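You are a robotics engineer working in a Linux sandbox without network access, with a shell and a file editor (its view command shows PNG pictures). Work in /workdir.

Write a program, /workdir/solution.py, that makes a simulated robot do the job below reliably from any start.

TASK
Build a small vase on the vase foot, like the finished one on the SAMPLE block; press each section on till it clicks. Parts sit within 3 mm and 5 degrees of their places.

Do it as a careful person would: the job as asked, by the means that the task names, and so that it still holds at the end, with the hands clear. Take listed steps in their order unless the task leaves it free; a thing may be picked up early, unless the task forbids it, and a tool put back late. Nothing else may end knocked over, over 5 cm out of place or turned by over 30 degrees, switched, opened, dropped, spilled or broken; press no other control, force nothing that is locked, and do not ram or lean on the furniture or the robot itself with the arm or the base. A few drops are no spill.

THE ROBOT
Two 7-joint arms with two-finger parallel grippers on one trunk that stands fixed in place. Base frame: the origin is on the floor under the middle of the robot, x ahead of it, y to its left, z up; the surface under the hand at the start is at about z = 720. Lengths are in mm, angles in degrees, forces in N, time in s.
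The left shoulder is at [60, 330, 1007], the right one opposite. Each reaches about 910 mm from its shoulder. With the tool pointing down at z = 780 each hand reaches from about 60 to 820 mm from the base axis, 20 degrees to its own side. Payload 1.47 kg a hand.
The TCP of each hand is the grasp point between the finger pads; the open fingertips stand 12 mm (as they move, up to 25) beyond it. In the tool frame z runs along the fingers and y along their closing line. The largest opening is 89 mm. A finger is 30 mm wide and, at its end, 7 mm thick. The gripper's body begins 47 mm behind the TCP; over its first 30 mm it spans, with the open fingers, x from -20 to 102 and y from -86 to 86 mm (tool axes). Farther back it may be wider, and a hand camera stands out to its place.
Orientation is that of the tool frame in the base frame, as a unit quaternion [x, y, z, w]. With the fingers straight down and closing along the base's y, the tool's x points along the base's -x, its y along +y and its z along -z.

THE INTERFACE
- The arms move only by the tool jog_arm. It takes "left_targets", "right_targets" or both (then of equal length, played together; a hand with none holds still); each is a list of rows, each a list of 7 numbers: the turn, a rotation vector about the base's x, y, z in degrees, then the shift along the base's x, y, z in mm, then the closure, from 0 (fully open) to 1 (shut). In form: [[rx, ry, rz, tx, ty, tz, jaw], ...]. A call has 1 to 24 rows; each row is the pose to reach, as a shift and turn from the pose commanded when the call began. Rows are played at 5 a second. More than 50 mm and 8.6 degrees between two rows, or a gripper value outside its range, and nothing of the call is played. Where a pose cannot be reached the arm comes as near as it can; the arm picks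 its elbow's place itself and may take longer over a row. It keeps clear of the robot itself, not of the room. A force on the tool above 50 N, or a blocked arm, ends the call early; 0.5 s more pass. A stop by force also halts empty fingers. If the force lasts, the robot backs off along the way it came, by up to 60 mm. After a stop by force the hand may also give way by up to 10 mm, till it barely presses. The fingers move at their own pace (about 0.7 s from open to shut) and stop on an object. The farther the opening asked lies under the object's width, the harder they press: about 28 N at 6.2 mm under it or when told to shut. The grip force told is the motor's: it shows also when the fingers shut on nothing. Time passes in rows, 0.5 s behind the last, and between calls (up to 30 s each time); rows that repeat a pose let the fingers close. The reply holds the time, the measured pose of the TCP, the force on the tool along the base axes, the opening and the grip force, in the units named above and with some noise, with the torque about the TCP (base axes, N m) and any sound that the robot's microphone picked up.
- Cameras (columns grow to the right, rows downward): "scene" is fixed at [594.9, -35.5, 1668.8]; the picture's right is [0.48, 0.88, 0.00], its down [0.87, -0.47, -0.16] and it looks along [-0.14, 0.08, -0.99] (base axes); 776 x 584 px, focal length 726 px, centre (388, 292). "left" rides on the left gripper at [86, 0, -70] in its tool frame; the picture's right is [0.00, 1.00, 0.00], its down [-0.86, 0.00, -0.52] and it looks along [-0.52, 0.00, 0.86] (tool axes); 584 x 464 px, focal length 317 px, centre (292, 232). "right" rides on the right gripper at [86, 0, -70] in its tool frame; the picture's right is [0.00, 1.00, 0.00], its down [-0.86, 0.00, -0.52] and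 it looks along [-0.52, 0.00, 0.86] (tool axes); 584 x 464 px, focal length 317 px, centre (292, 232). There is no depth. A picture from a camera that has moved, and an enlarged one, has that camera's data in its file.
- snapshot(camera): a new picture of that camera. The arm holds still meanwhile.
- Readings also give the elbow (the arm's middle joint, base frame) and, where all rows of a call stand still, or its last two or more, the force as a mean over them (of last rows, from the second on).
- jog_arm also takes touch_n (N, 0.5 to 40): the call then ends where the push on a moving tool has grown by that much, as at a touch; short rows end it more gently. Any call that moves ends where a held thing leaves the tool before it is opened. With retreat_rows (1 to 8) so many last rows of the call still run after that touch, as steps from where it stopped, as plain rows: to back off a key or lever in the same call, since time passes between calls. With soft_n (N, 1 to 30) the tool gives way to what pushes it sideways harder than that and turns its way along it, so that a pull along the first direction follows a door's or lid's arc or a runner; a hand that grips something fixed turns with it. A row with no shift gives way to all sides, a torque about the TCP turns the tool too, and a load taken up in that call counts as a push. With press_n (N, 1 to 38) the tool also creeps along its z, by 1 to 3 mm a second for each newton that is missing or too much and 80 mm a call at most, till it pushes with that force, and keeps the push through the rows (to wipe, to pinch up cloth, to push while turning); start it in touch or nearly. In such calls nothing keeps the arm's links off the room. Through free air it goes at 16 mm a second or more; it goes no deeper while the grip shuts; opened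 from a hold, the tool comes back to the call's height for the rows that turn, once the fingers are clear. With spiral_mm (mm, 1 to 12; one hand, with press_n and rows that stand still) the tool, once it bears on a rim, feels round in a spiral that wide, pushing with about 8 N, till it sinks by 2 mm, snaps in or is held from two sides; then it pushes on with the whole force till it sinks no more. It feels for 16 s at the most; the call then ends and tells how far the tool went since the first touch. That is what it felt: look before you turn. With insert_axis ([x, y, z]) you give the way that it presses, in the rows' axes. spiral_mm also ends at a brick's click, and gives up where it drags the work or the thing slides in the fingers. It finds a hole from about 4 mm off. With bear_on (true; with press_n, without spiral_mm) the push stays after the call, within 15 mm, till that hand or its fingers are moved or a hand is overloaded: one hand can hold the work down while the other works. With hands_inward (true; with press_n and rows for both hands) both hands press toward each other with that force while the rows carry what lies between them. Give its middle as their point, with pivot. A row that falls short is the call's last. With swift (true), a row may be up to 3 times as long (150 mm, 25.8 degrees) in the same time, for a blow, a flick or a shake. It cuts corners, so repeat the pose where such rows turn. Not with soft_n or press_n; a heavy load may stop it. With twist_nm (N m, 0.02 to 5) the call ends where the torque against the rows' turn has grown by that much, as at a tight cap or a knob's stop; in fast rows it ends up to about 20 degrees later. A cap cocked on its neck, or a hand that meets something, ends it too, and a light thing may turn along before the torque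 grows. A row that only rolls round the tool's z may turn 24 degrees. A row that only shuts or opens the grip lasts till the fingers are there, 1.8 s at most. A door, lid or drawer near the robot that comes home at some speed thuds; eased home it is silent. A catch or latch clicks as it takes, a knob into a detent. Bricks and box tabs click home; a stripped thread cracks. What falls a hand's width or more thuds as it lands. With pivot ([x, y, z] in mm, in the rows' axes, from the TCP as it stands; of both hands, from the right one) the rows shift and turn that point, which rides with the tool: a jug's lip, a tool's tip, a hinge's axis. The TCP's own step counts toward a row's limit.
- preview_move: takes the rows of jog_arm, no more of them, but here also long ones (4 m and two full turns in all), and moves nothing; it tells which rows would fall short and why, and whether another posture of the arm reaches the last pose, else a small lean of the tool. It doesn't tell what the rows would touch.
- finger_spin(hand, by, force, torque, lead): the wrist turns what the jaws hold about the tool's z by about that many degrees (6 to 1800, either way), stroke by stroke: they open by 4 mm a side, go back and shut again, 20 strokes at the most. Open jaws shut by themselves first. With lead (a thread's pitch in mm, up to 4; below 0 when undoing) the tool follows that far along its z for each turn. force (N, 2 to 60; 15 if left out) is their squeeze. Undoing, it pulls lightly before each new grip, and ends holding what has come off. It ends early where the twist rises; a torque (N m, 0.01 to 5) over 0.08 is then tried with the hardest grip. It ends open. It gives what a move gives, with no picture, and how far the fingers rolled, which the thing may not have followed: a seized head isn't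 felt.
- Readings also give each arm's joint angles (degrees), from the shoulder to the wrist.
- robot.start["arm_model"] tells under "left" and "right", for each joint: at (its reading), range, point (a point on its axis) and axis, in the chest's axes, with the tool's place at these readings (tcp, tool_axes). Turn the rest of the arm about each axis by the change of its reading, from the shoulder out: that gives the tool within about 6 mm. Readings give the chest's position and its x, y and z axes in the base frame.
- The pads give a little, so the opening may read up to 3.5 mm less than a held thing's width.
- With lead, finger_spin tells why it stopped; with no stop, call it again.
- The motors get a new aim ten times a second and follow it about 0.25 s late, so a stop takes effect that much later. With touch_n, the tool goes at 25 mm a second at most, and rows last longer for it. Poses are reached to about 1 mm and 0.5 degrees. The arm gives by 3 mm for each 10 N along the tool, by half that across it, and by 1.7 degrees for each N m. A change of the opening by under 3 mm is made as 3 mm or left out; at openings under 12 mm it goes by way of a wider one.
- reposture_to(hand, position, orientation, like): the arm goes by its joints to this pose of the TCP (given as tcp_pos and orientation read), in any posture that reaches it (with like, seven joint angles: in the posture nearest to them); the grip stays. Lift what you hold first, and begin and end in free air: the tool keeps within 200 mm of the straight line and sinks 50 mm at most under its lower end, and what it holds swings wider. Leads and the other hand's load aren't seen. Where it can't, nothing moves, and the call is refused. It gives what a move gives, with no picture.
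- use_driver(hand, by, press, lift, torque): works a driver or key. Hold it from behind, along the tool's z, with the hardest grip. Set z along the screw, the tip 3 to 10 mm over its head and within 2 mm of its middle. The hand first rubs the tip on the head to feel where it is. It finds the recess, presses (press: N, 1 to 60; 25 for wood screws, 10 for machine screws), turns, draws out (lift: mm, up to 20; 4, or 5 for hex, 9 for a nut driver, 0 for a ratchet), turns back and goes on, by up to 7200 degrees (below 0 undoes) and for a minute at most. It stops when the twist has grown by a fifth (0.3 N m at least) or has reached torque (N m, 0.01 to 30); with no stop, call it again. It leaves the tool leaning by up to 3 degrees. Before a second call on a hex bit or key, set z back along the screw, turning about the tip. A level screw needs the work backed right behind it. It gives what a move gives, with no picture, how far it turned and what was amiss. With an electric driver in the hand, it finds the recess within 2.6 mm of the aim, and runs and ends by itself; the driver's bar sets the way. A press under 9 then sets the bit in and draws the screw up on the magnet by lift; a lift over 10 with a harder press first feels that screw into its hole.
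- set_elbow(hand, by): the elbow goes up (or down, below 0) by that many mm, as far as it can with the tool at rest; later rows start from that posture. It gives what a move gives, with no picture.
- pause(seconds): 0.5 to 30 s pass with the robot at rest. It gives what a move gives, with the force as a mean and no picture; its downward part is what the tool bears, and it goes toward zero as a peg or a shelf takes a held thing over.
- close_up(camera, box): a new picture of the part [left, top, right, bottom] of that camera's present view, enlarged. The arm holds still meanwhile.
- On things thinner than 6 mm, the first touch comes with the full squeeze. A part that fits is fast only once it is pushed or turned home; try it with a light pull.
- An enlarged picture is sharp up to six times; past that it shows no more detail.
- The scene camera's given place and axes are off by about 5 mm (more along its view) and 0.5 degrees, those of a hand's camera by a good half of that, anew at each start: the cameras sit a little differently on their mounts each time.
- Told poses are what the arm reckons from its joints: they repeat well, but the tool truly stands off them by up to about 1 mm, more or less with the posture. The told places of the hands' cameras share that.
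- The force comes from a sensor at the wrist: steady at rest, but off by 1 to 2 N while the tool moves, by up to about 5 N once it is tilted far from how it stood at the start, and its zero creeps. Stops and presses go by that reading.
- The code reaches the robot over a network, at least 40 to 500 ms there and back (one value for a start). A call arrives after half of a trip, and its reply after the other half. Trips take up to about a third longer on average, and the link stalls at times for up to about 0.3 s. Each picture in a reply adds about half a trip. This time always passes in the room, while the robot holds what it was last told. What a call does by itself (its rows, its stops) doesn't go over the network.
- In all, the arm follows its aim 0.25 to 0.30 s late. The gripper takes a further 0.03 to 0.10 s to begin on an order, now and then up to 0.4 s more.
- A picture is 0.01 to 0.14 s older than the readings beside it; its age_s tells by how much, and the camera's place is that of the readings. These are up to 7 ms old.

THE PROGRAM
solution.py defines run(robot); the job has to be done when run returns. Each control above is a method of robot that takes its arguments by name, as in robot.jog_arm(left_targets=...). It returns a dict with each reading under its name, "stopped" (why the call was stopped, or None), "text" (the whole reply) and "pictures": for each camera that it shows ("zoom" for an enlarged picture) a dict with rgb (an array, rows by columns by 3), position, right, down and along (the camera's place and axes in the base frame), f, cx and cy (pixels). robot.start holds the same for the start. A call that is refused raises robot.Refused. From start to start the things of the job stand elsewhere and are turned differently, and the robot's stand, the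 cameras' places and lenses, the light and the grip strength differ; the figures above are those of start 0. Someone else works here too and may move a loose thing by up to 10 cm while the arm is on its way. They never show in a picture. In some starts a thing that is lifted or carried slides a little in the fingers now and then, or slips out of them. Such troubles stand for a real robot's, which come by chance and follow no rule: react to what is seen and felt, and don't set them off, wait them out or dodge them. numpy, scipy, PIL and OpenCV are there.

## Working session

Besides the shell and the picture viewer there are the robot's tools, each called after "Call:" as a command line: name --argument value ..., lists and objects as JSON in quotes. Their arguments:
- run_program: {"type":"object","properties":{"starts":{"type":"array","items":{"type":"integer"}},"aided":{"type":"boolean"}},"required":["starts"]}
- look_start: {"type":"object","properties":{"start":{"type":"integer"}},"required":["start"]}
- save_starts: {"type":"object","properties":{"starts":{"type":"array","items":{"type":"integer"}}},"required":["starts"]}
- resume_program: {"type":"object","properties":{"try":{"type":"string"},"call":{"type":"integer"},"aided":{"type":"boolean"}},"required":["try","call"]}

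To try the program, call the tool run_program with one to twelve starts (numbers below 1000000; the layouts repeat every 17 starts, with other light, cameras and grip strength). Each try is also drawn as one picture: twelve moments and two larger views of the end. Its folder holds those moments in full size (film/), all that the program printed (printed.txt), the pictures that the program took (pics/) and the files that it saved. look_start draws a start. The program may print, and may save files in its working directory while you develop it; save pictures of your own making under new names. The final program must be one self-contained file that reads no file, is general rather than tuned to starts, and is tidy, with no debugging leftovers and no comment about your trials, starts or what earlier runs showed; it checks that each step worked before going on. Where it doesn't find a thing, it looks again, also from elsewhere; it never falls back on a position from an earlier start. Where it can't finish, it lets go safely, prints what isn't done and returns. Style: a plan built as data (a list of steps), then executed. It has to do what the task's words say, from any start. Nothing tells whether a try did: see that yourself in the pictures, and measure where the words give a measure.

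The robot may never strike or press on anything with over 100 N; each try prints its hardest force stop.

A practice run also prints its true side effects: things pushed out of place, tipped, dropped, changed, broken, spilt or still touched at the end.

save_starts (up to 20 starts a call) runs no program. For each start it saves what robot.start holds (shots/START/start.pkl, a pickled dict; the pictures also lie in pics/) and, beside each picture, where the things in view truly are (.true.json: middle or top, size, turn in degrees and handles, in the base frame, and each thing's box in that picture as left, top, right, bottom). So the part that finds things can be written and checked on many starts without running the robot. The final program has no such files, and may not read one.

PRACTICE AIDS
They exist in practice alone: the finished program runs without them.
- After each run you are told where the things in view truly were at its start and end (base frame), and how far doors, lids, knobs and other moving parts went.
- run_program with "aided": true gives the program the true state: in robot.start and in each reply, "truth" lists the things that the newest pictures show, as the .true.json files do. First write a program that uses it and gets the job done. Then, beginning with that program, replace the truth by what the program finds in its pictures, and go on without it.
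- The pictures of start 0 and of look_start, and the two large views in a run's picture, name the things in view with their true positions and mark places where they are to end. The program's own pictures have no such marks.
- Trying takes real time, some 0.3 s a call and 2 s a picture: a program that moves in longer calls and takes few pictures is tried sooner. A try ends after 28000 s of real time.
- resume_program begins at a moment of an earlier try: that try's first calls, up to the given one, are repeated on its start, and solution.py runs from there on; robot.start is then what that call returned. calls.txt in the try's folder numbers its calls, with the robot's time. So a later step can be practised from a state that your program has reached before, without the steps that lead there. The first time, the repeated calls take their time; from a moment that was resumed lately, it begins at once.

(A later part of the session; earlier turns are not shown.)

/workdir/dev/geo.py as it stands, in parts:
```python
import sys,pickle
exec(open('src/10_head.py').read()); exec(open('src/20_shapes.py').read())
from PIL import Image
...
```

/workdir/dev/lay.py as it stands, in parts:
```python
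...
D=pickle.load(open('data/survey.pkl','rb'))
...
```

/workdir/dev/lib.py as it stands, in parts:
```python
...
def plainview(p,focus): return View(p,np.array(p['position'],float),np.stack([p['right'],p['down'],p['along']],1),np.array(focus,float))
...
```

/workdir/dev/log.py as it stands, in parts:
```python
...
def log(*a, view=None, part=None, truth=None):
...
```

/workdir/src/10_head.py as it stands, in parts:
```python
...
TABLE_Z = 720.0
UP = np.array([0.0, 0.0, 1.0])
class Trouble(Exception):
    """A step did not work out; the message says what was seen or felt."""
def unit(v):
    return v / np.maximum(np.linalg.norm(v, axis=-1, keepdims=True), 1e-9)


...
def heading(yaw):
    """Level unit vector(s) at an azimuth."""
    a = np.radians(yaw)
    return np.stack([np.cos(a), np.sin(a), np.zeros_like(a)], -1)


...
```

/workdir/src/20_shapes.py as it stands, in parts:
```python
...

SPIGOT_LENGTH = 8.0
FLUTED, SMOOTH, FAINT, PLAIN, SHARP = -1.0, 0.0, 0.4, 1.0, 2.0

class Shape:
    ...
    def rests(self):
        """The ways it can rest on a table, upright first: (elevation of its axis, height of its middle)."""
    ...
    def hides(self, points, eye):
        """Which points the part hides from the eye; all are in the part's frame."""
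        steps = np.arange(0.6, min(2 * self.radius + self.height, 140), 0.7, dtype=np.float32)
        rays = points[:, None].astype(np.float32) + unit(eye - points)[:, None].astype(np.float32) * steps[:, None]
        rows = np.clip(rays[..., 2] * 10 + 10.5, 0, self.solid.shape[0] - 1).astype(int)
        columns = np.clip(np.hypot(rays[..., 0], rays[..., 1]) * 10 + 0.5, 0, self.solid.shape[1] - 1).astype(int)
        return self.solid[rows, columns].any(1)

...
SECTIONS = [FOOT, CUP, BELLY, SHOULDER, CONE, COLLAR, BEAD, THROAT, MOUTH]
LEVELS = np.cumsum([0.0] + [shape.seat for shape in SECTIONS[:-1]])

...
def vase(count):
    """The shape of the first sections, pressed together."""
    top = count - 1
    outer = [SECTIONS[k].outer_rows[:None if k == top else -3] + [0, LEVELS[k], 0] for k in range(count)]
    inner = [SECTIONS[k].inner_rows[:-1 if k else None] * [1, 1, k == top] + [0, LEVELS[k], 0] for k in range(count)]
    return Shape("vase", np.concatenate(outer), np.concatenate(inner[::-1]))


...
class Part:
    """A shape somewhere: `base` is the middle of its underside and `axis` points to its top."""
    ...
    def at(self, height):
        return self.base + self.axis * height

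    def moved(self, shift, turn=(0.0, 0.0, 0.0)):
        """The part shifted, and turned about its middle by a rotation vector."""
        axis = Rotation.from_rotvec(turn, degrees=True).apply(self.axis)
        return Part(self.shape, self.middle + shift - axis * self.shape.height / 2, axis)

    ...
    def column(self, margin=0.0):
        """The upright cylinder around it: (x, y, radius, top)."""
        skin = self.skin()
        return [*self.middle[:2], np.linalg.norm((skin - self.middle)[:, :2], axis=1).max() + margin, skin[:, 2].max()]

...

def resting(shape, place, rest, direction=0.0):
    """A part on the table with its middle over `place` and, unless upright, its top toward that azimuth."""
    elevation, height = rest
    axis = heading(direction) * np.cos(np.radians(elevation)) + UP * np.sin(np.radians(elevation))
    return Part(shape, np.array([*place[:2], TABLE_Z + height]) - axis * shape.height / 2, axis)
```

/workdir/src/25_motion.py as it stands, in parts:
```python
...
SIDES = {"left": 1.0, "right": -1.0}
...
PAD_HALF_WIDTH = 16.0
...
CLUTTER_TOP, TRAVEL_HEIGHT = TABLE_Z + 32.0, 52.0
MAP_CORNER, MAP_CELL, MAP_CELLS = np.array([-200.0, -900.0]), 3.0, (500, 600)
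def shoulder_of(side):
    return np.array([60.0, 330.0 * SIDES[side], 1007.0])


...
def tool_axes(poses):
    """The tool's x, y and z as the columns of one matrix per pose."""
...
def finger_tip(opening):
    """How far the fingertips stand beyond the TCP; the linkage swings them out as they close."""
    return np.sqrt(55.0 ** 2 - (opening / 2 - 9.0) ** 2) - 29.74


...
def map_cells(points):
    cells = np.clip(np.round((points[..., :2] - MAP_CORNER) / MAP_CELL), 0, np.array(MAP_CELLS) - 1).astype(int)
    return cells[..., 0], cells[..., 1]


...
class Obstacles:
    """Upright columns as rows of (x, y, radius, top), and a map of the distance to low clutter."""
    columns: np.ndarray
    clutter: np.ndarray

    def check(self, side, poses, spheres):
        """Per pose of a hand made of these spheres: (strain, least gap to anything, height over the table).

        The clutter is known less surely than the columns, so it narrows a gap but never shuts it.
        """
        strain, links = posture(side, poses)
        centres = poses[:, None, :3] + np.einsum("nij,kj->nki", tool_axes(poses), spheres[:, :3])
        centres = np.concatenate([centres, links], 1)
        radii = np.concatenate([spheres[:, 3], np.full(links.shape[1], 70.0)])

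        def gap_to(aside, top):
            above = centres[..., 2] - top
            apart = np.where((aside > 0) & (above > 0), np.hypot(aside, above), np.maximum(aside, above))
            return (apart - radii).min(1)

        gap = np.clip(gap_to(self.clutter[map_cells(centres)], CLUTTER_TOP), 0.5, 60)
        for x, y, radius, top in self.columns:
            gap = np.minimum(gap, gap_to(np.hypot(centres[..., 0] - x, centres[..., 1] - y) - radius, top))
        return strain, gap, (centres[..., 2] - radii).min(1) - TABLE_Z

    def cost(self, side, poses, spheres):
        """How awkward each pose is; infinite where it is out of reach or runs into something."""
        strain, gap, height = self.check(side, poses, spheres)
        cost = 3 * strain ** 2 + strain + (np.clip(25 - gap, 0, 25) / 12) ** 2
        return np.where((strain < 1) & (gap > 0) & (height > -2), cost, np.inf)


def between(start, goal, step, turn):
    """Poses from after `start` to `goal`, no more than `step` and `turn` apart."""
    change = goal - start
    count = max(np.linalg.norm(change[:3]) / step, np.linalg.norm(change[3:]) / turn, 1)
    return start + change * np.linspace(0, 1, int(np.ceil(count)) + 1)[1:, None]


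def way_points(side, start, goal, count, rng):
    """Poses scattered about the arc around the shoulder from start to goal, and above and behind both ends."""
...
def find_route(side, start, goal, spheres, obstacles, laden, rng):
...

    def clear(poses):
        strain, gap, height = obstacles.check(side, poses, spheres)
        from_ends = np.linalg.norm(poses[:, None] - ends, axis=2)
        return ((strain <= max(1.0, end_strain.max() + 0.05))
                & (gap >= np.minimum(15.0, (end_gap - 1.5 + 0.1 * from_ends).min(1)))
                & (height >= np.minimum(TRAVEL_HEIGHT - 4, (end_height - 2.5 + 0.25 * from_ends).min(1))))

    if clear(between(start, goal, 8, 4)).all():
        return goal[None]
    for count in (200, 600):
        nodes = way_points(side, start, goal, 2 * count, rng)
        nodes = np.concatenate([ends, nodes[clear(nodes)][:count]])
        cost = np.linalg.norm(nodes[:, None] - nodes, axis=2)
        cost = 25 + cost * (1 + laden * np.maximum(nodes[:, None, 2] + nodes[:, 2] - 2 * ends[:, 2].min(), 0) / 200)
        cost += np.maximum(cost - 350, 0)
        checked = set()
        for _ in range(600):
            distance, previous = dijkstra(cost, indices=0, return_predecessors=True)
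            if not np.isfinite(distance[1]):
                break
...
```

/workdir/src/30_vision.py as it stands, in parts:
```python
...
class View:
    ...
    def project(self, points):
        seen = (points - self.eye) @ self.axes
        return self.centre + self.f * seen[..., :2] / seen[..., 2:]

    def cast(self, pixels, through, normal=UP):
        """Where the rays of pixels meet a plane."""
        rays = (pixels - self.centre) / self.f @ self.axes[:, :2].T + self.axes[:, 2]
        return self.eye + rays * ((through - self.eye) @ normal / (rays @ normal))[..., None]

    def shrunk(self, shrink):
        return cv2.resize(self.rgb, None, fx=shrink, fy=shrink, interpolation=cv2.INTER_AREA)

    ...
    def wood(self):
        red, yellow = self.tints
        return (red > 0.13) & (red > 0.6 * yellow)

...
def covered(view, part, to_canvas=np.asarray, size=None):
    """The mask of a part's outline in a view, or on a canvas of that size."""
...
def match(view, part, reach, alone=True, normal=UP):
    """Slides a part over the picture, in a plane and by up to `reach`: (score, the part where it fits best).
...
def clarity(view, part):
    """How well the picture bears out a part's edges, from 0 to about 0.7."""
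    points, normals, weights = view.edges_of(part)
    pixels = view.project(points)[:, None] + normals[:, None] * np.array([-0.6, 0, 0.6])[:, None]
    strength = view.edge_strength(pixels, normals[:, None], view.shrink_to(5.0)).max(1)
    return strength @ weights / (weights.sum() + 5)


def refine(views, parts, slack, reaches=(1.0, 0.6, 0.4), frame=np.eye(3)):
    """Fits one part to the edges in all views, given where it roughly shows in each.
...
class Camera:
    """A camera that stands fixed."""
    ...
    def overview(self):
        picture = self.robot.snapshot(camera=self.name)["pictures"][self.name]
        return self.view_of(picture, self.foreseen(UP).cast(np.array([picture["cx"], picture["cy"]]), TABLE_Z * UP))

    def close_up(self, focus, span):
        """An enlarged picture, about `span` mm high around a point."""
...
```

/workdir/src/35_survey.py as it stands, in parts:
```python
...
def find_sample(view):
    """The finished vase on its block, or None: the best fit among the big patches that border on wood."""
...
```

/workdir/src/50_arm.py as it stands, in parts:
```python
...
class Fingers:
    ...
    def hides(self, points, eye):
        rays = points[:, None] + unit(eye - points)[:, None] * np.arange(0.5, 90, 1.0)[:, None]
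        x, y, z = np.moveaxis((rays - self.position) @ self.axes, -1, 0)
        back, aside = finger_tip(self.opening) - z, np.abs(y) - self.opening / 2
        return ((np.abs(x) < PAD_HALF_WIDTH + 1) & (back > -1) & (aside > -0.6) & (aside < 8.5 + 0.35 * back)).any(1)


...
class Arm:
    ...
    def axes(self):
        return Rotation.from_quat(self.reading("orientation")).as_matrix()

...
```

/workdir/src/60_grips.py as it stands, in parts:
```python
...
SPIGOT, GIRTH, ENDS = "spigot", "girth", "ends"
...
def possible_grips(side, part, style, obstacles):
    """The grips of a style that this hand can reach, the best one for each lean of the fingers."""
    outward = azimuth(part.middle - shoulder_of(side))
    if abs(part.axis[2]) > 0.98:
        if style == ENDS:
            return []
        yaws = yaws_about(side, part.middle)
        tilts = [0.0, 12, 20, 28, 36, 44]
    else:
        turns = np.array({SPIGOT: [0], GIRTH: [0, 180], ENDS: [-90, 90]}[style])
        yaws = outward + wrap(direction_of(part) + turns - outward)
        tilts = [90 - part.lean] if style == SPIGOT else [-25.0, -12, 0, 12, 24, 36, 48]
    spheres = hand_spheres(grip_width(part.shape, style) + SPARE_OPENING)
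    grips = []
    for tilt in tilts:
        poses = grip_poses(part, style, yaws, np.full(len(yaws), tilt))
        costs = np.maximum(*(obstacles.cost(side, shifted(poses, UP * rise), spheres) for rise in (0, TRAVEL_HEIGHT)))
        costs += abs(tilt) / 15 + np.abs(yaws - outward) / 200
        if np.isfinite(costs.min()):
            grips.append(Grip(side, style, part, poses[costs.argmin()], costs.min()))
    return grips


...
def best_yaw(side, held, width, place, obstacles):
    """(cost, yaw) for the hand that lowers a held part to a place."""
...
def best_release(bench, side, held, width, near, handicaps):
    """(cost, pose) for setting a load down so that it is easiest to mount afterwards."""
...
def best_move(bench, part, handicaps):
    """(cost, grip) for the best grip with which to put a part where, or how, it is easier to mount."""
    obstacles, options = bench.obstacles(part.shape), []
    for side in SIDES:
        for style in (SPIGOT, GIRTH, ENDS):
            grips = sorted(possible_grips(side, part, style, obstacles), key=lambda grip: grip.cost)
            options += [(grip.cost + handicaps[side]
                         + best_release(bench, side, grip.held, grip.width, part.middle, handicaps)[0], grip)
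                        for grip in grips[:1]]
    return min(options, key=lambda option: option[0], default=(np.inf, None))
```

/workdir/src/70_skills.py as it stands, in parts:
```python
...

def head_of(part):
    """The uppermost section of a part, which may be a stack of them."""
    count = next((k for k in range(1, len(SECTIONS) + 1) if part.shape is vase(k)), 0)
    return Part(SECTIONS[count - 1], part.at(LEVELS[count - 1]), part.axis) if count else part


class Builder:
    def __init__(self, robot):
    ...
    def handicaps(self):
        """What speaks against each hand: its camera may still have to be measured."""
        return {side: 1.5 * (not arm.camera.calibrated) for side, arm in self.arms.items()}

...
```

```bash
cd /workdir && cat runs/017_start5/printed.txt | cut -c1-260 | tail -48; cat dev/lib.py dev/lay.py; python3 -c "
from PIL import Image
ims=[Image.open(f'runs/017_start5/fit{n:03d}.jpg') for n in (49,52)]
w=sum(i.width for i in ims); s=Image.new('RGB',(w,ims[0].height)); x=0
for i in ims: s.paste(i,(x,0)); x+=i.width
s.save('v/s5.png')"
```

```text
[368s c243] ===== put_on throat tube 0
[375s c249]    found fluted mouth 1.55
[375s c249]    found throat tube 1.14
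[375s c249]    found vase 0.99
[375s c249] survey {'fluted mouth': (([500.,  67., 734.]), (0.0)), 'throat tube': (([402., -92., 731.]), (89.0))} [523.14 -65.65 720.  ]
[375s c249] choose 3.22 ('left', ([ 415.77, -112.19,  747.22,  -56.21,    0.56])) inf None
[387s c252] sight throat tube [393.77 -79.93 729.65] [-0.1  -0.48 -0.93] 0.42 #44
[388s c254] sight throat tube [393.77 -80.02 730.07] [-0.16  0.15 -0.51] 0.38 #45
[388s c254] both [393.89 -80.1  729.31] [ 411.18 -105.36  730.83] [ 0.56 -0.82  0.05] 0.5 0.49 TRUE [404.0, -93.0, 730.0] 87
[393s c256] down [ 0.38 -0.22 -0.19] [0.2 0.2 0. ] None
[394s c257] grip 15.5 16.3 [-0.52 -0.22 -0.29] [0.1 0.2 0.2] 25.6
[396s c258] yaw 49.49 [513.22 -77.3  944.72  49.49  87.73]
[401s c260] sight neck bead [530.73 -66.25 722.83] [ 7.59 -0.6   2.83] 0.1 #46
trouble: the vase is not where it was
[401s c260] ===== put_on throat tube 1
[401s c260] recover 15.5 [ 474.9 -122.8  984.4] [ 484.83 -111.29  943.94]
[403s c261] set down 2.34 [591.78 127.88 746.19 -20.81  -2.  ]
[415s c265] put [-0.08  0.12 -0.59] [0.2 0.2 0.2] stopped in row 16 (left hand): the force on the tool changed by as much as was asked; the commanded pose now lies on the row's line, as far along as the tool got
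[423s c272]    found fluted mouth 1.56
[423s c272]    found throat tube 1.18
[423s c272]    found vase 0.99
[423s c272] survey {'fluted mouth': (([500.,  67., 734.]), (0.0)), 'throat tube': (([568., 137., 731.]), (89.0))} [523.15 -65.66 720.  ]
[423s c272] choose 2.1 ('left', ([590.62, 127.82, 747.22, -21.36,   0.56])) inf None
[431s c274] sight throat tube [553.32 142.56 729.32] [-0.61  0.39 -1.26] 0.47 #47
[432s c276] sight throat tube [553.51 142.82 729.74] [-0.19  0.41 -0.84] 0.41 #48
[432s c276] both [553.58 142.6  729.12] [582.11 131.48 730.53] [ 0.93 -0.36  0.05] 0.49 0.49 TRUE [569.0, 137.0, 730.0] 87
[437s c278] down [ 0.54 -0.29  0.78] [0.2 0.2 0.1] None
[439s c280] grip 15.5 16.3 [-0.46  0.21 -0.12] [0.3 0.4 0.4] 25.7
[441s c281] yaw 49.49 [513.04 -77.48 944.24  49.49  87.69]
[446s c283] sight neck bead [530.57 -65.75 722.39] [ 7.42 -0.09  2.39] 0.09 #49
trouble: the vase is not where it was
[446s c283] ===== put_on throat tube 2
[446s c283] recover 15.5 [ 474.  -124.1  984.3] [ 484.16 -112.13  944.41]
[448s c284] set down 2.33 [591.81 129.09 746.45 -20.7   -2.  ]
[459s c287] put [ 0.69 -0.79 -0.65] [ 0.4  0.1 -0.1] stopped in row 17 (left hand): the force on the tool changed by as much as was asked; the commanded pose now lies on the row's line, as far along as the tool got
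[466s c294]    found fluted mouth 1.56
[466s c294]    found throat tube 1.21
[466s c294]    found vase 0.99
[466s c294] survey {'fluted mouth': (([500.,  67., 734.]), (0.0)), 'throat tube': (([569., 137., 731.]), (89.0))} [523.13 -65.65 720.  ]
[466s c294] choose 2.1 ('left', ([591.5 , 128.07, 747.22, -20.85,   0.56])) inf None
[475s c296] sight throat tube [554.25 142.34 729.64] [-0.44  0.25 -0.94] 0.46 #50
[477s c298] sight throat tube [554.08 142.76 729.6 ] [-0.44  0.54 -0.97] 0.41 #51
[477s c298] both [554.51 142.43 729.34] [583.13 131.56 730.85] [ 0.93 -0.35  0.05] 0.48 0.49 TRUE [570.0, 137.0, 730.0] 87
[482s c301] down [ 0.06 -0.22  0.08] [-0.1  0.2 -0.3] None
[484s c302] grip 15.5 16.3 [-0.04 -0.22  0.08] [-0.4  0.4  0. ] 25.9
[485s c303] yaw 49.49 [512.94 -77.56 944.89  49.49  87.84]
[490s c305] sight neck bead [513.06 -60.03 719.33] [-10.07   5.63  -0.67] 0.06 #52
trouble: the vase is not where it was
import sys,pickle,time,glob,json
from PIL import Image
for f in sorted(glob.glob('src/*.py')): exec(compile(open(f).read(),f,'exec'))
np.set_printoptions(precision=2,suppress=True,linewidth=170)
S={s.name:s for s in SECTIONS}
def plainview(p,focus): return View(p,np.array(p['position'],float),np.stack([p['right'],p['down'],p['along']],1),np.array(focus,float))
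def overlay(view,parts,size=400):
    im=view.rgb.astype(np.uint8).copy(); allp=[]
    for part in parts:
        uv=view.project(view.edges_of(part,1.0)[0]); allp.append(uv)
    uv=np.concatenate(allp); c=(uv.min(0)+uv.max(0))/2; h=(uv.max(0)-uv.min(0)).max()*.62; k=size/2/h
    im=cv2.warpAffine(im,np.array([[k,0,size/2-k*c[0]],[0,k,size/2-k*c[1]]]),(size,size),flags=cv2.INTER_CUBIC)
    for u in (uv-c)*k+size/2: cv2.circle(im,tuple(int(x) for x in np.round(u*16)),14,(255,0,0),-1,cv2.LINE_AA,4)
    return im
def sheet(ims,f,k=4):
    ims=list(ims)
    while len(ims)%k: ims.append(ims[0]*0)
    Image.fromarray(np.vstack([np.hstack(ims[i:i+k]) for i in range(0,len(ims),k)])).save(f)
exec(open('dev/lib.py').read())
def log(*a,**k): pass
D=pickle.load(open('data/survey.pkl','rb'))
import os
def bench_of(s):
    sc,out,T=D[s]
    b=Bench.__new__(Bench); b.errors=[(np.zeros(3),np.zeros(3))]; b.built=1
    b.loose={sh:resting(sh,np.array(T[sh.name]['centre']),sh.rests[0]) for sh in SECTIONS[1:]}
    f=f'data/tube{s}.pkl'
    if not os.path.exists(f):
        c=np.array(T['throat tube']['centre']); p=Patch(c,36,700); p.view=plainview(out['throat tube'],c)
        pickle.dump(direction_of(p.fit(THROAT,THROAT.rests[1])[1]),open(f,'wb'))
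    b.loose[THROAT]=resting(THROAT,np.array(T['throat tube']['centre']),THROAT.rests[1],pickle.load(open(f,'rb')))
    b.stack=Part(vase(1),np.array([*T['vase foot']['centre'][:2],720.]))
    v=plainview(sc,[500,0,720]); b.sample=find_sample(v)
    if 'small sample vase' in T: b.sample=Part(b.sample.shape,np.array([*T['small sample vase']['centre'][:2],748.]))
    free=np.ones(MAP_CELLS,bool); free[map_cells(find_clutter(v))]=False
    b.clutter=ndimage.distance_transform_edt(free)*MAP_CELL
    b.places=[p.middle for p in b.loose.values()]
    return b
def advance(b):
    del b.loose[SECTIONS[b.built]]; b.built+=1; b.stack=Part(vase(b.built),b.stack.base)
```

View /workdir/v/s5.png

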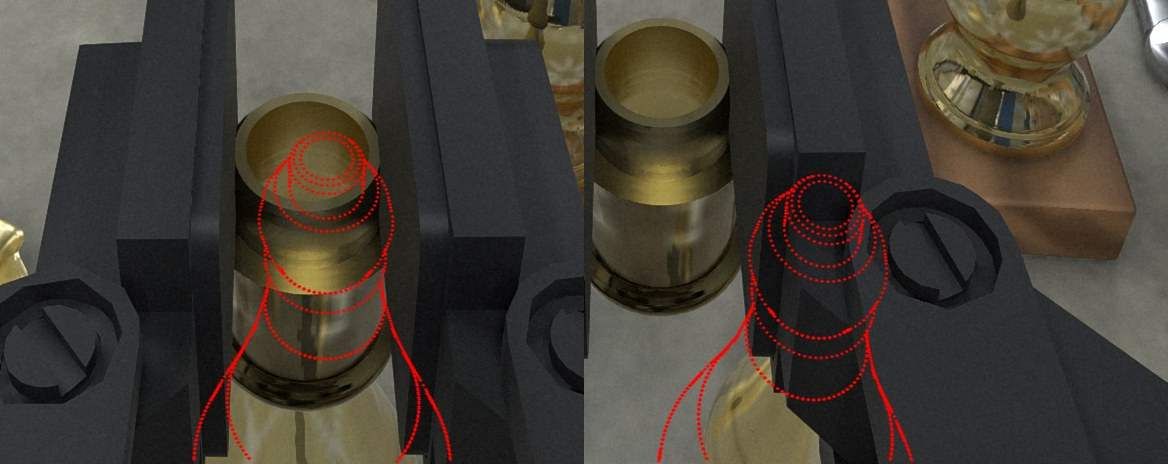

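```bash
cd /workdir && cat > dev/t6.py <<'E'
exec(open('dev/lay.py').read())
for sh in SECTIONS: print(sh.name,[(round(a,1),round(b,1)) for a,b in sh.rests])
for s in D:
    sc,out,T=D[s]; v=plainview(sc,[500,0,720]); smp=find_sample(v)
    print(s, np.round(sc['position']), 'sample', smp and smp.base.round(), T.get('small sample vase',{}).get('centre'), smp and v.project(smp.base).round(), smp and v.project(smp.top).round(), v.size, 'foot', T['vase foot']['centre'])
print(T.get('sample block'))
E
python3 dev/t6.py; cat runs/017_start7/printed.txt | cut -c1-220 | tail -22; nproc
```

```text
vase foot [(np.float64(90.0), np.float64(16.9)), (np.float64(-25.3), np.float64(21.0)), (np.float64(-90.0), np.float64(16.9))]
lower belly cup [(np.float64(90.0), np.float64(15.5)), (np.float64(21.8), np.float64(23.0)), (np.float64(-22.2), np.float64(28.5)), (np.float64(-32.6), np.float64(28.8)), (np.float64(-90.0), np.float64(15.5))]
belly ring [(np.float64(90.0), np.float64(15.8)), (np.float64(0.4), np.float64(29.4)), (np.float64(-3.9), np.float64(29.3)), (np.float64(-90.0), np.float64(15.8))]
shoulder ring [(np.float64(90.0), np.float64(15.9)), (np.float64(-19.8), np.float64(22.0)), (np.float64(-38.6), np.float64(21.0)), (np.float64(-90.0), np.float64(15.9))]
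neck cone [(np.float64(90.0), np.float64(20.3)), (np.float64(-14.8), np.float64(14.6)), (np.float64(-90.0), np.float64(20.3))]
neck collar [(np.float64(90.0), np.float64(12.8)), (np.float64(-1.0), np.float64(11.7)), (np.float64(-27.7), np.float64(11.8)), (np.float64(-90.0), np.float64(12.8))]
neck bead [(np.float64(90.0), np.float64(12.9)), (np.float64(12.0), np.float64(13.2)), (np.float64(-10.2), np.float64(11.7)), (np.float64(-24.4), np.float64(11.0)), (np.float64(-90.0), np.float64(12.9))]
throat tube [(np.float64(90.0), np.float64(15.3)), (np.float64(0.6), np.float64(10.7)), (np.float64(-90.0), np.float64(15.3))]
fluted mouth [(np.float64(90.0), np.float64(13.5)), (np.float64(27.8), np.float64(15.8)), (np.float64(-90.0), np.float64(13.5))]
32 [ 621. -121. 1720.] sample [744. -93. 748.] [750.0, -85.0, 857.0] [484. 428.] [512. 435.] [776 584] foot [585.0, -121.0, 737.0]
23 [ 299. -110. 1722.] sample [ 666. -145.  748.] [679.0, -155.0, 857.0] [458. 199.] [476. 152.] [776 584] foot [353.0, -83.0, 737.0]
33 [ 790.    6. 1632.] sample [700.  19. 748.] [690.0, 20.0, 857.0] [411. 537.] [418. 511.] [776 584] foot [688.0, -162.0, 737.0]
31 [ 426.  139. 1655.] sample [708. -58. 748.] [714.0, -49.0, 857.0] [408. 117.] [413.  33.] [776 584] foot [608.0, 76.0, 737.0]
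26 [ 822.   -1. 1661.] sample [ 776. -120.  748.] [785.0, -120.0, 857.0] [298. 494.] [271. 482.] [776 584] foot [560.0, -169.0, 737.0]
19 [ 784.  -19. 1646.] sample [749. -78. 748.] [750.0, -85.0, 857.0] [342. 535.] [328. 526.] [776 584] foot [485.0, -61.0, 737.0]
17 [ 406.   73. 1676.] sample [669. -79. 748.] [679.0, -85.0, 857.0] [377. 151.] [374.  85.] [776 584] foot [553.0, -65.0, 737.0]
21 [ 594.   63. 1693.] sample [ 719. -186.  748.] [714.0, -191.0, 857.0] [192. 285.] [137. 248.] [776 584] foot [757.0, -33.0, 737.0]
28 [ 647.  -30. 1649.] sample [ 714. -125.  748.] [714.0, -120.0, 857.0] [315. 484.] [292. 495.] [776 584] foot [463.0, -189.0, 737.0]
27 [ 632.  136. 1710.] sample [708. -53. 748.] [714.0, -49.0, 857.0] [257. 363.] [221. 347.] [776 584] foot [528.0, -54.0, 737.0]
29 [ 384.  152. 1683.] sample [539. 355. 748.] [540.0, 370.0, 857.0] [568. 391.] [621. 371.] [776 584] foot [377.0, 345.0, 737.0]
25 [ 398.  116. 1667.] sample [720. -55. 748.] [714.0, -49.0, 857.0] [351. 102.] [341.  20.] [776 584] foot [550.0, 45.0, 737.0]
18 [ 478.  340. 1766.] sample [485. 332. 748.] [490.0, 320.0, 857.0] [383. 416.] [381. 417.] [776 584] foot [412.0, 36.0, 737.0]
24 [ 706. -132. 1667.] sample [778. -52. 748.] [785.0, -49.0, 857.0] [469. 468.] [494. 460.] [776 584] foot [568.0, -88.0, 737.0]
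22 [ 611.  288. 1719.] sample [669. -19. 748.] [679.0, -14.0, 857.0] [240. 340.] [201. 313.] [776 584] foot [524.0, -66.0, 737.0]
20 [ 239.   46. 1664.] sample [490. 367. 748.] [490.0, 370.0, 857.0] [493. 256.] [521. 196.] [776 584] foot [335.0, 202.0, 737.0]
30 [ 496.  -78. 1687.] sample [676. -79. 748.] [679.0, -85.0, 857.0] [506. 311.] [541. 297.] [776 584] foot [591.0, -148.0, 737.0]
{'name': 'sample block', 'centre': [679.0, -85.0, 734.0], 'size': [90.0, 70.0, 28.0], 'yaw': -135.0, 'tilt': 0, 'foot_top_z': [720.0, 748.0], 'box': [454, 212, 503, 273]}
[261s c134]    found belly ring 1.41
[261s c134]    found neck cone 1.4
[261s c134]    found neck bead 1.35
[261s c134]    found neck collar 1.26
[261s c134]    found vase 1.21
[261s c134]    found throat tube 1.21
[261s c134] survey {'fluted mouth': (([756., 257., 734.]), (0.0)), 'shoulder ring': (([ 596., -209.,  736.]), (0.0)), 'belly ring': (([696.,  47., 736.]), (0.0)), 'neck cone': (([662., 112., 740.]), (0.0)), 'neck bead': 
[261s c134] choose 1.45 ('left', ([695.85,  44.32, 769.99, -84.01,  12.  ])) inf None
[282s c137] sight belly ring [696.06  46.9  719.59] [ 0.48 -0.02 -0.41] 0.49 #23
[284s c139] sight belly ring [696.01  46.65 719.79] [-0.03 -0.23 -0.21] 0.56 #24
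[284s c139] both [696.02  46.85 719.5 ] [696.02  46.85 751.2 ] [0. 0. 1.] 0.49 0.55 TRUE [696.0, 47.0, 736.0] 0
[289s c141] down [ 0.2  -0.25 -0.19] [-0.6 -0.4  0.8] None
[291s c142] grip 46.4 47.3 [ 0.2  -0.35  0.11] [-0.9 -0.4  0.8] 27.3
[293s c143] yaw -39.44 [569.73 -89.37 838.95 -39.44  11.95]
[296s c145] sight lower belly cup [567.19 -87.82 719.95] [-0.24 -0.35 -0.05] 0.49 #25
[296s c146] load [-0.15 -0.02 -0.1 ] [0.01 0.01 0.  ] 0.45 [(0.48)] 46.4 #26 TRUE [522.0, -50.0, 845.0] 0
[300s c148] sight lower belly cup [567.4  -87.3  719.93] [ 0.22  0.52 -0.07] 0.54 #27
[300s c148] both [567.24 -87.74 720.15] [567.24 -87.74 777.  ] [0. 0. 1.] 0.49 0.44 TRUE [567.0, -88.0, 762.0] 0
[300s c149] load [-0.3  -0.05  0.11] [0. 0. 0.] 0.46 [(0.48)] 46.4 #28 TRUE [567.0, -88.0, 805.0] 0
[305s c151] over [-0.09 -0.2   0.45] [-0.7 -0.2 -0.4] [ 18.1  39.9  26.2  91.8 -24.6  40.6  14.5]
[308s c152] entered 0.46 [ 0.41 -0.2  -2.95] [ 0.5 -0.3  1. ] True None
trouble: the belly ring did not slide onto the lower belly cup
2
```

```bash
cd /workdir && python3 - <<'E'
import re
def sub(f,a,b,n=1):
    s=open(f).read(); assert s.count(a)>=1,(f,a); open(f,'w').write(s.replace(a,b,n))
f='src/20_shapes.py'
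sub(f,'''        steps = np.arange(0.6, min(2 * self.radius + self.height, 140), 0.7, dtype=np.float32)
        rays = points[:, None].astype(np.float32) + unit(eye - points)[:, None].astype(np.float32) * steps[:, None]
''','''        toward, extent = unit(eye - points), np.hypot(self.radius, self.height / 2)
        first = np.maximum(np.sum((UP * self.height / 2 - points) * toward, 1, keepdims=True) - extent, 0.6)
        steps = np.linspace(0, 2 * extent, min(int(3 * extent), 200), dtype=np.float32)[:, None]
        rays = (points + toward * first)[:, None].astype(np.float32) + toward[:, None].astype(np.float32) * steps
''')
sub(f,'SPIGOT_LENGTH = 8.0\n','SPIGOT_LENGTH, JOINT_GAP = 8.0, 0.15\n')
sub(f,'[shape.seat for shape in SECTIONS[:-1]]','[shape.seat + JOINT_GAP for shape in SECTIONS[:-1]]')
f='src/50_arm.py'
sub(f,'''        rays = points[:, None] + unit(eye - points)[:, None] * np.arange(0.5, 90, 1.0)[:, None]
        x, y, z = np.moveaxis((rays - self.position) @ self.axes, -1, 0)
        back, aside = finger_tip(self.opening) - z, np.abs(y) - self.opening / 2
        return ((np.abs(x) < PAD_HALF_WIDTH + 1) & (back > -1) & (aside > -0.6) & (aside < 8.5 + 0.35 * back)).any(1)
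''','''        toward = unit(eye - points)
        first = np.maximum(np.sum((self.position - points) * toward, 1, keepdims=True) - 45, 0.5)
        rays = (points + toward * first)[:, None] + toward[:, None] * np.arange(110.0)[:, None]
        x, y, z = np.moveaxis((rays - self.position) @ self.axes, -1, 0)
        back, aside = finger_tip(self.opening) - z, np.abs(y) - self.opening / 2
        thickness = np.interp(back, [0, 33, 60], [8.5, 20, 56])
        return ((np.abs(x) < PAD_HALF_WIDTH + 1) & (back > -1) & (aside > -0.6) & (aside < thickness)).any(1)
''')
f='src/25_motion.py'
sub(f,'''    """Upright columns as rows of (x, y, radius, top), and a map of the distance to low clutter."""
    columns: np.ndarray
    clutter: np.ndarray
''','''    """Upright columns as rows of (x, y, radius, top), a map of the distance to low clutter, and the
    poses at which a grip has failed."""
    columns: np.ndarray
    clutter: np.ndarray
    snags: list
''')
sub(f,'''        gap = np.clip(gap_to(self.clutter[map_cells(centres)], CLUTTER_TOP), 0.5, 60)
''','''        gap = 3 * np.logaddexp(0, np.clip(gap_to(self.clutter[map_cells(centres)], CLUTTER_TOP), -20, 60) / 3)
''')
sub(f,'''        cost = 3 * strain ** 2 + strain + (np.clip(25 - gap, 0, 25) / 12) ** 2
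''','''        cost = 3 * strain ** 2 + strain + (np.clip(25 - gap, 0, 25) / 12) ** 2 - 1.5 * np.log(np.clip(gap / 3, 1e-3, 1))
''')
sub(f,'''    if clear(between(start, goal, 8, 4)).all():
        return goal[None]
    for count in (200, 600):
        nodes = way_points(side, start, goal, 2 * count, rng)
''','''    low_way = np.linspace(start, goal, 9)[1:-1]
    low_way[:, 2] = ends[:, 2].min()
    if not (laden and abs(goal[2] - start[2]) > 50) and clear(between(start, goal, 8, 4)).all():
        return goal[None]
    for count in (200, 600):
        nodes = np.vstack([low_way, way_points(side, start, goal, 2 * count, rng)])
''')
f='src/60_grips.py'
sub(f,'''        costs += abs(tilt) / 15 + np.abs(yaws - outward) / 200
''','''        costs += abs(tilt) / 15 + np.abs(yaws - outward) / 200
        for snag in obstacles.snags:
            likeness = np.cos(np.radians(yaws - snag[3])) ** 2 * np.exp(-abs(tilt - snag[4]) / 60)
            costs += 3 * likeness * (np.linalg.norm(poses[:, :2] - snag[:2], axis=1) < 20)
''')
sub(f,'''        tilts = [0.0, 12, 20, 28, 36, 44]
''','''        tilts = [0.0, 12, 20, 28, 36, 44] + [-12, -25] * (style == GIRTH)
''')
sub(f,'''    obstacles, options = bench.obstacles(part.shape), []
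    for side in SIDES:
        for style in (SPIGOT, GIRTH, ENDS):
            grips = sorted(possible_grips(side, part, style, obstacles), key=lambda grip: grip.cost)
            options += [(grip.cost + handicaps[side]
                         + best_release(bench, side, grip.held, grip.width, part.middle, handicaps)[0], grip)
                        for grip in grips[:1]]
    return min(options, key=lambda option: option[0], default=(np.inf, None))
''','''    obstacles, best = bench.obstacles(part.shape), (np.inf, None)
    grips = [(grip.cost + handicaps[side], grip) for side in SIDES for style in (SPIGOT, GIRTH, ENDS)
             for grip in possible_grips(side, part, style, obstacles)]
    for cost, grip in sorted(grips, key=lambda option: option[0]):
        if cost + 4 < best[0]:
            cost += best_release(bench, grip.side, grip.held, grip.width, part.middle, handicaps)[0]
            best = min(best, (cost, grip), key=lambda option: option[0])
    return best


def best_press(bench, handicaps):
    """How two fingertips can best bear on the vase's top: (side, opening, the top as seen from the tool, yaw)."""
    head, options = head_of(bench.stack).shape, []
    opening = 2 * (head.outer[-1, 0] - 4.5)
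    for side in SIDES:
        for tilt in (0, 12, 24, 36, 48):
            upright = tool_axes(np.array([0, 0, 0, 0, tilt]))[2]
            top = Part(head, np.array([-PAD_HALF_WIDTH * (tilt > 0), 0, finger_tip(opening)]), upright)
            cost, yaw = best_yaw(side, top, opening, bench.stack.top + UP * 12, bench.obstacles())
            options.append((cost + tilt / 15 + handicaps[side], side, opening, top, yaw))
    cost, *press = min(options, key=lambda option: option[0])
    if not np.isfinite(cost):
        raise Trouble("no hand reaches the top of the vase")
    return press
''')
sub('src/20_shapes.py','''def resting(shape, place''','''def head_of(part):
    """The uppermost section of a part, which may be a stack of them."""
    count = next((k for k in range(1, len(SECTIONS) + 1) if part.shape is vase(k)), 0)
    return Part(SECTIONS[count - 1], part.at(LEVELS[count - 1]), part.axis) if count else part


def resting(shape, place''')
E
cat > src/35_survey.py <<'E'
# ---------------------------------------------------------------------------
# What stands where on the bench
# ---------------------------------------------------------------------------

BLOCK_TOP = TABLE_Z + 28.0
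SURE, LIKELY, UNCHANGED = 1.0, 0.8, 0.6


def apart(one, other):
    """The level distance between two points."""
    return np.linalg.norm((one - other)[..., :2], axis=-1)


class Patch:
    """A patch of brass in an overview, with its close-up and the shapes tried on it."""

    def __init__(self, place, span, area):
        self.place, self.span, self.area = place, span, area
        self.view = None
        self.tried = {}

    def fit(self, shape, rest):
        """(score, part) for a shape that rests here in that way."""
        if (shape, rest) not in self.tried:
            middle = self.view.cast(self.view.project(self.place), (TABLE_Z + rest[1]) * UP)
            directions = [0.0] if abs(rest[0]) > 89 else np.arange(0.0, 360, 10)
            self.tried[shape, rest] = best_fit(self.view, [resting(shape, middle, rest, turn) for turn in directions],
                                               max(self.span / 2 - shape.radius, 0) + 12)
        return self.tried[shape, rest]


def best_fit(view, guesses, reach):
    """(score, part) for the guess that fits best, once it is slid over the table by up to `reach`."""
    score, part = max((match(view, guess, reach) for guess in guesses), key=lambda fit: fit[0])
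    sharp = refine([view], [part], np.array([3, 3, 15, 0, 0, 10.0]))
    return score + clarity(view, sharp), view.levelled(sharp, part.middle[2])


def brass_patches(view, without=()):
    """The patches of brass on the table's near part, leaving out the outlines of the parts `without`."""
    mask = (view.brass_field > 0).astype(np.uint8)
    for part in without:
        mask[cv2.dilate(covered(view, part), disc(3 * view.scale)) > 0] = 0
    closed = cv2.morphologyEx(mask, cv2.MORPH_CLOSE, disc(5 * view.scale))
    patches = []
    for outline in cv2.findContours(closed, cv2.RETR_EXTERNAL, cv2.CHAIN_APPROX_NONE)[0]:
        middle, radius = cv2.minEnclosingCircle(outline)
        place = view.cast(np.array(middle), (TABLE_Z + 15) * UP)
        scale = view.f / ((place - view.eye) @ view.axes[:, 2])
        patch = Patch(place, 2 * radius / scale, cv2.contourArea(cv2.convexHull(outline)) / scale ** 2)
        reach = min(apart(place, shoulder_of(side)) for side in SIDES)
        if 70 < patch.area < 14000 and patch.span < 260 and reach < 920 and place[0] > 100:
            patches.append(patch)
    return patches


def disc(radius):
    return cv2.getStructuringElement(cv2.MORPH_ELLIPSE, (2 * round(radius) + 1,) * 2)


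def find_sample(view):
    """The finished vase on its block, or None: the best fit among the big patches that border on wood."""
    shape, found = vase(len(SECTIONS)), [(0.3, None)]
    for patch in brass_patches(view):
        if patch.area > 1800:
            middle = view.cast(view.project(patch.place), (BLOCK_TOP + 100) * UP)
            score, part = match(view, match(view, Part(shape, middle - 100 * UP), 70)[1], 20)
            around = np.round(view.project(part.base + 38 * heading(np.arange(0.0, 360, 10)))).astype(int)
            columns, rows = np.clip(around, 0, view.size - 1).T
            if view.wood[rows, columns].mean() > 0.12:
                found.append((score, part))
    return max(found, key=lambda entry: entry[0])[1]


def find_clutter(view):
    """Places of low things that are not of brass: what is wooden, or far darker or brighter than the table."""
    grey = np.log(cv2.GaussianBlur(view.rgb.mean(2), (0, 0), 1.0) + 8)
    window = np.ones((round(45 * view.scale),) * 2, np.uint8)
    odd = np.maximum(*(cv2.morphologyEx(grey, hat, window) for hat in (cv2.MORPH_BLACKHAT, cv2.MORPH_TOPHAT)))
    near_brass = cv2.dilate(view.brass_field, disc(24 * view.scale)) > 0
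    mask = view.wood & (grey > grey.mean() - 1) | (odd > 0.65) & ~near_brass
    rows, columns = np.nonzero(cv2.morphologyEx(mask.astype(np.uint8), cv2.MORPH_OPEN, disc(1)))
    return view.cast(np.stack([columns, rows], 1), (CLUTTER_TOP - 8) * UP)


def distance_map(points):
    """Per cell of the table: how far it lies outside the area that the points cover, below 0 within it."""
    taken = np.zeros(MAP_CELLS, np.uint8)
    taken[map_cells(points)] = 1
    taken = cv2.morphologyEx(taken, cv2.MORPH_CLOSE, disc(2))
    return (ndimage.distance_transform_edt(1 - taken) - ndimage.distance_transform_edt(taken)) * MAP_CELL


class Bench:
    """What is known of the table: the loose sections, the vase so far, the sample and the clutter."""

    def __init__(self, robot):
        self.scene = Camera(robot, "scene")
        self.built = 1
        self.loose, self.stack, self.sample = {}, None, None
        self.first_clutter, self.clutter = None, None
        self.places = []    # where sections have stood
        self.errors = []    # (place, the scene camera's error there)
        self.doubts = []    # parts that were not as they had seemed
        self.snags = []     # hand poses at which a grip has failed

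    def scene_error(self, points):
        """What to add to points from the scene camera, going by what the hand cameras found nearby."""
        if not self.errors:
            return np.zeros(3)
        places, errors = np.array(self.errors).transpose(1, 0, 2)
        weights = 1 / (apart(points[..., None, :], places) ** 2 + 60.0 ** 2)
        return weights @ errors / weights.sum(-1, keepdims=True)

    def note(self, part):
        """Takes in a hand camera's measure of a loose section or of the vase."""
        old = self.loose.get(part.shape) or self.stack
        error = (part.middle - old.middle) * [1, 1, 0]
        if np.linalg.norm(error) < (8 if self.errors else 25):
            self.errors.append((old.middle, self.scene_error(old.middle) + error))
        if part.shape in self.loose:
            self.loose[part.shape] = part
        else:
            self.stack = self.stack.moved(error)

    def doubt(self, part):
        self.doubts.append(part)
        self.loose.pop(part.shape, None)

    def set_built(self, count):
        self.built, self.stack = count, Part(vase(count), self.stack.base)

    def survey(self, camera):
        """Takes in all that a camera shows; what it does not show is taken to be where it was.

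        Tells whether the vase was seen.
        """
        view, fixed = camera.overview(), camera is self.scene

        def corrected(part, sign=1):
            return part and part.moved(sign * fixed * self.scene_error(part.middle))

        sample = find_sample(view) if fixed or not self.sample else None
        sample = sample or corrected(self.sample, -1)
        stack = self.stack and still_there(camera, corrected(self.stack, -1), sample)
        tall = [part for part in (sample, stack) if part]
        shapes = SECTIONS[self.built:] + [vase(self.built)] * (not stack)
        found = recognise(camera, brass_patches(view, tall), shapes, tall, self.doubts)
        stack = found.pop(vase(self.built), stack)
        self.sample, self.stack = corrected(sample), corrected(stack) or self.stack
        self.loose.update({shape: corrected(part) for shape, part in found.items()})
        self.places += [part.middle for part in self.loose.values()
                        if all(apart(part.middle, place) > 20 for place in self.places)]
        if fixed:
            clutter = find_clutter(view)
            self.first_clutter = clutter if self.first_clutter is None else self.first_clutter
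            clutter = np.vstack([self.first_clutter, clutter])
            self.clutter = distance_map(clutter + self.scene_error(clutter))
        return bool(stack)

    def obstacles(self, without=None):
        """Everything on the table but the loose section `without`."""
        margin = 3.0 if self.errors else 15.0
        columns = [part.column(margin) for shape, part in self.loose.items() if shape is not without]
        for whole in (self.stack, self.sample):
            if whole:
                columns += [[*whole.base[:2], shape.radius + margin, whole.base[2] + level + shape.height]
                            for shape, level in zip(SECTIONS, LEVELS) if level < whole.shape.seat]
        return Obstacles(np.array(columns).reshape(-1, 4), self.clutter, self.snags)

    def free_spots(self, shape, side, near):
        """A few roomy spots in easy reach of a hand; they lie between places where parts stood, so on the table."""
        places = np.array([*self.places, self.stack.base])
        spots = (0.45 * (places[:, None] + places) + 0.1 * places.mean(0)).reshape(-1, 3) * [1, 1, 0] + TABLE_Z * UP
        room = self.clutter[map_cells(spots)]
        for x, y, radius, top in self.obstacles(shape).columns:
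            room = np.minimum(room, apart(spots, [x, y, 0]) - radius - 50 * (top > TABLE_Z + 70))
        merit = np.minimum(room, 70) - apart(spots, near) / 15 - np.abs(apart(spots, shoulder_of(side)) - 480) / 8
        chosen = []
        for spot in spots[np.argsort(-merit)]:
            if len(chosen) < 3 and all(apart(spot, other) > 40 for other in chosen):
                chosen.append(spot)
        return chosen


def still_there(camera, part, screen):
    """An upright part as the camera shows it now, if that is about where it was; else None."""
    view = camera.close_up(part.middle, 100 + part.shape.height / 3)
    view.screens += [screen] if screen else []
    score, found = best_fit(view, [part], 10)
    log("   stack", score)
    return found if score > UNCHANGED else None


def recognise(camera, patches, shapes, screens, doubts):
    """Shares out the shapes among the patches: the sure upright ones first, then those left in any way."""
    for patch in patches:
        patch.view = camera.close_up(patch.place, max(1.3 * patch.span, 120))
        patch.view.screens += screens
    found = {}

    def merit(fit):
        score, part = fit
        return score - 0.15 * sum(part.shape is doubted.shape and apart(part.middle, doubted.middle) < 15
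                                  and part.axis @ doubted.axis > 0.9 for doubted in doubts)

    def share_out(fits, least):
        for fit in sorted(fits, key=merit, reverse=True):
            part = fit[1]
            free = all(apart(part.middle, other.middle) > 0.75 * (part.shape.radius + other.shape.radius)
                       for other in found.values())
            if merit(fit) > least and free and part.shape not in found:
                found[part.shape] = part
                log("   found", part.shape.name, fit[0], part.lean)

    def explained(patch):
        return any(np.linalg.norm(patch.view.project(part.middle) - patch.view.project(patch.place)) / patch.view.scale
                   + patch.span / 2 < max(part.shape.radius, part.shape.height / 2) + 14 for part in found.values())

    unsure = {part.shape for part in doubts}
    share_out([patch.fit(shape, shape.rests[0]) for patch in patches for shape in shapes if shape not in unsure], SURE)
    share_out([patch.fit(shape, rest) for patch in patches if not explained(patch)
               for shape in shapes if shape not in found
               for rest in (shape.rests if shape in SECTIONS else shape.rests[:1])], LIKELY)
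    return found


E
python3 - <<'E'
def sub(f,a,b,n=1):
    s=open(f).read(); assert s.count(a)>=1,(f,a); open(f,'w').write(s.replace(a,b,n))
sub('/workdir/src/30_vision.py','''    def shrunk(self, shrink):''','''    def levelled(self, part, height):
        """The part, moved along the line of sight until its middle is at that height."""
        return part.moved(self.cast(self.project(part.middle), height * UP) - part.middle)

    def shrunk(self, shrink):''')
E
```

```text
(no output)
```

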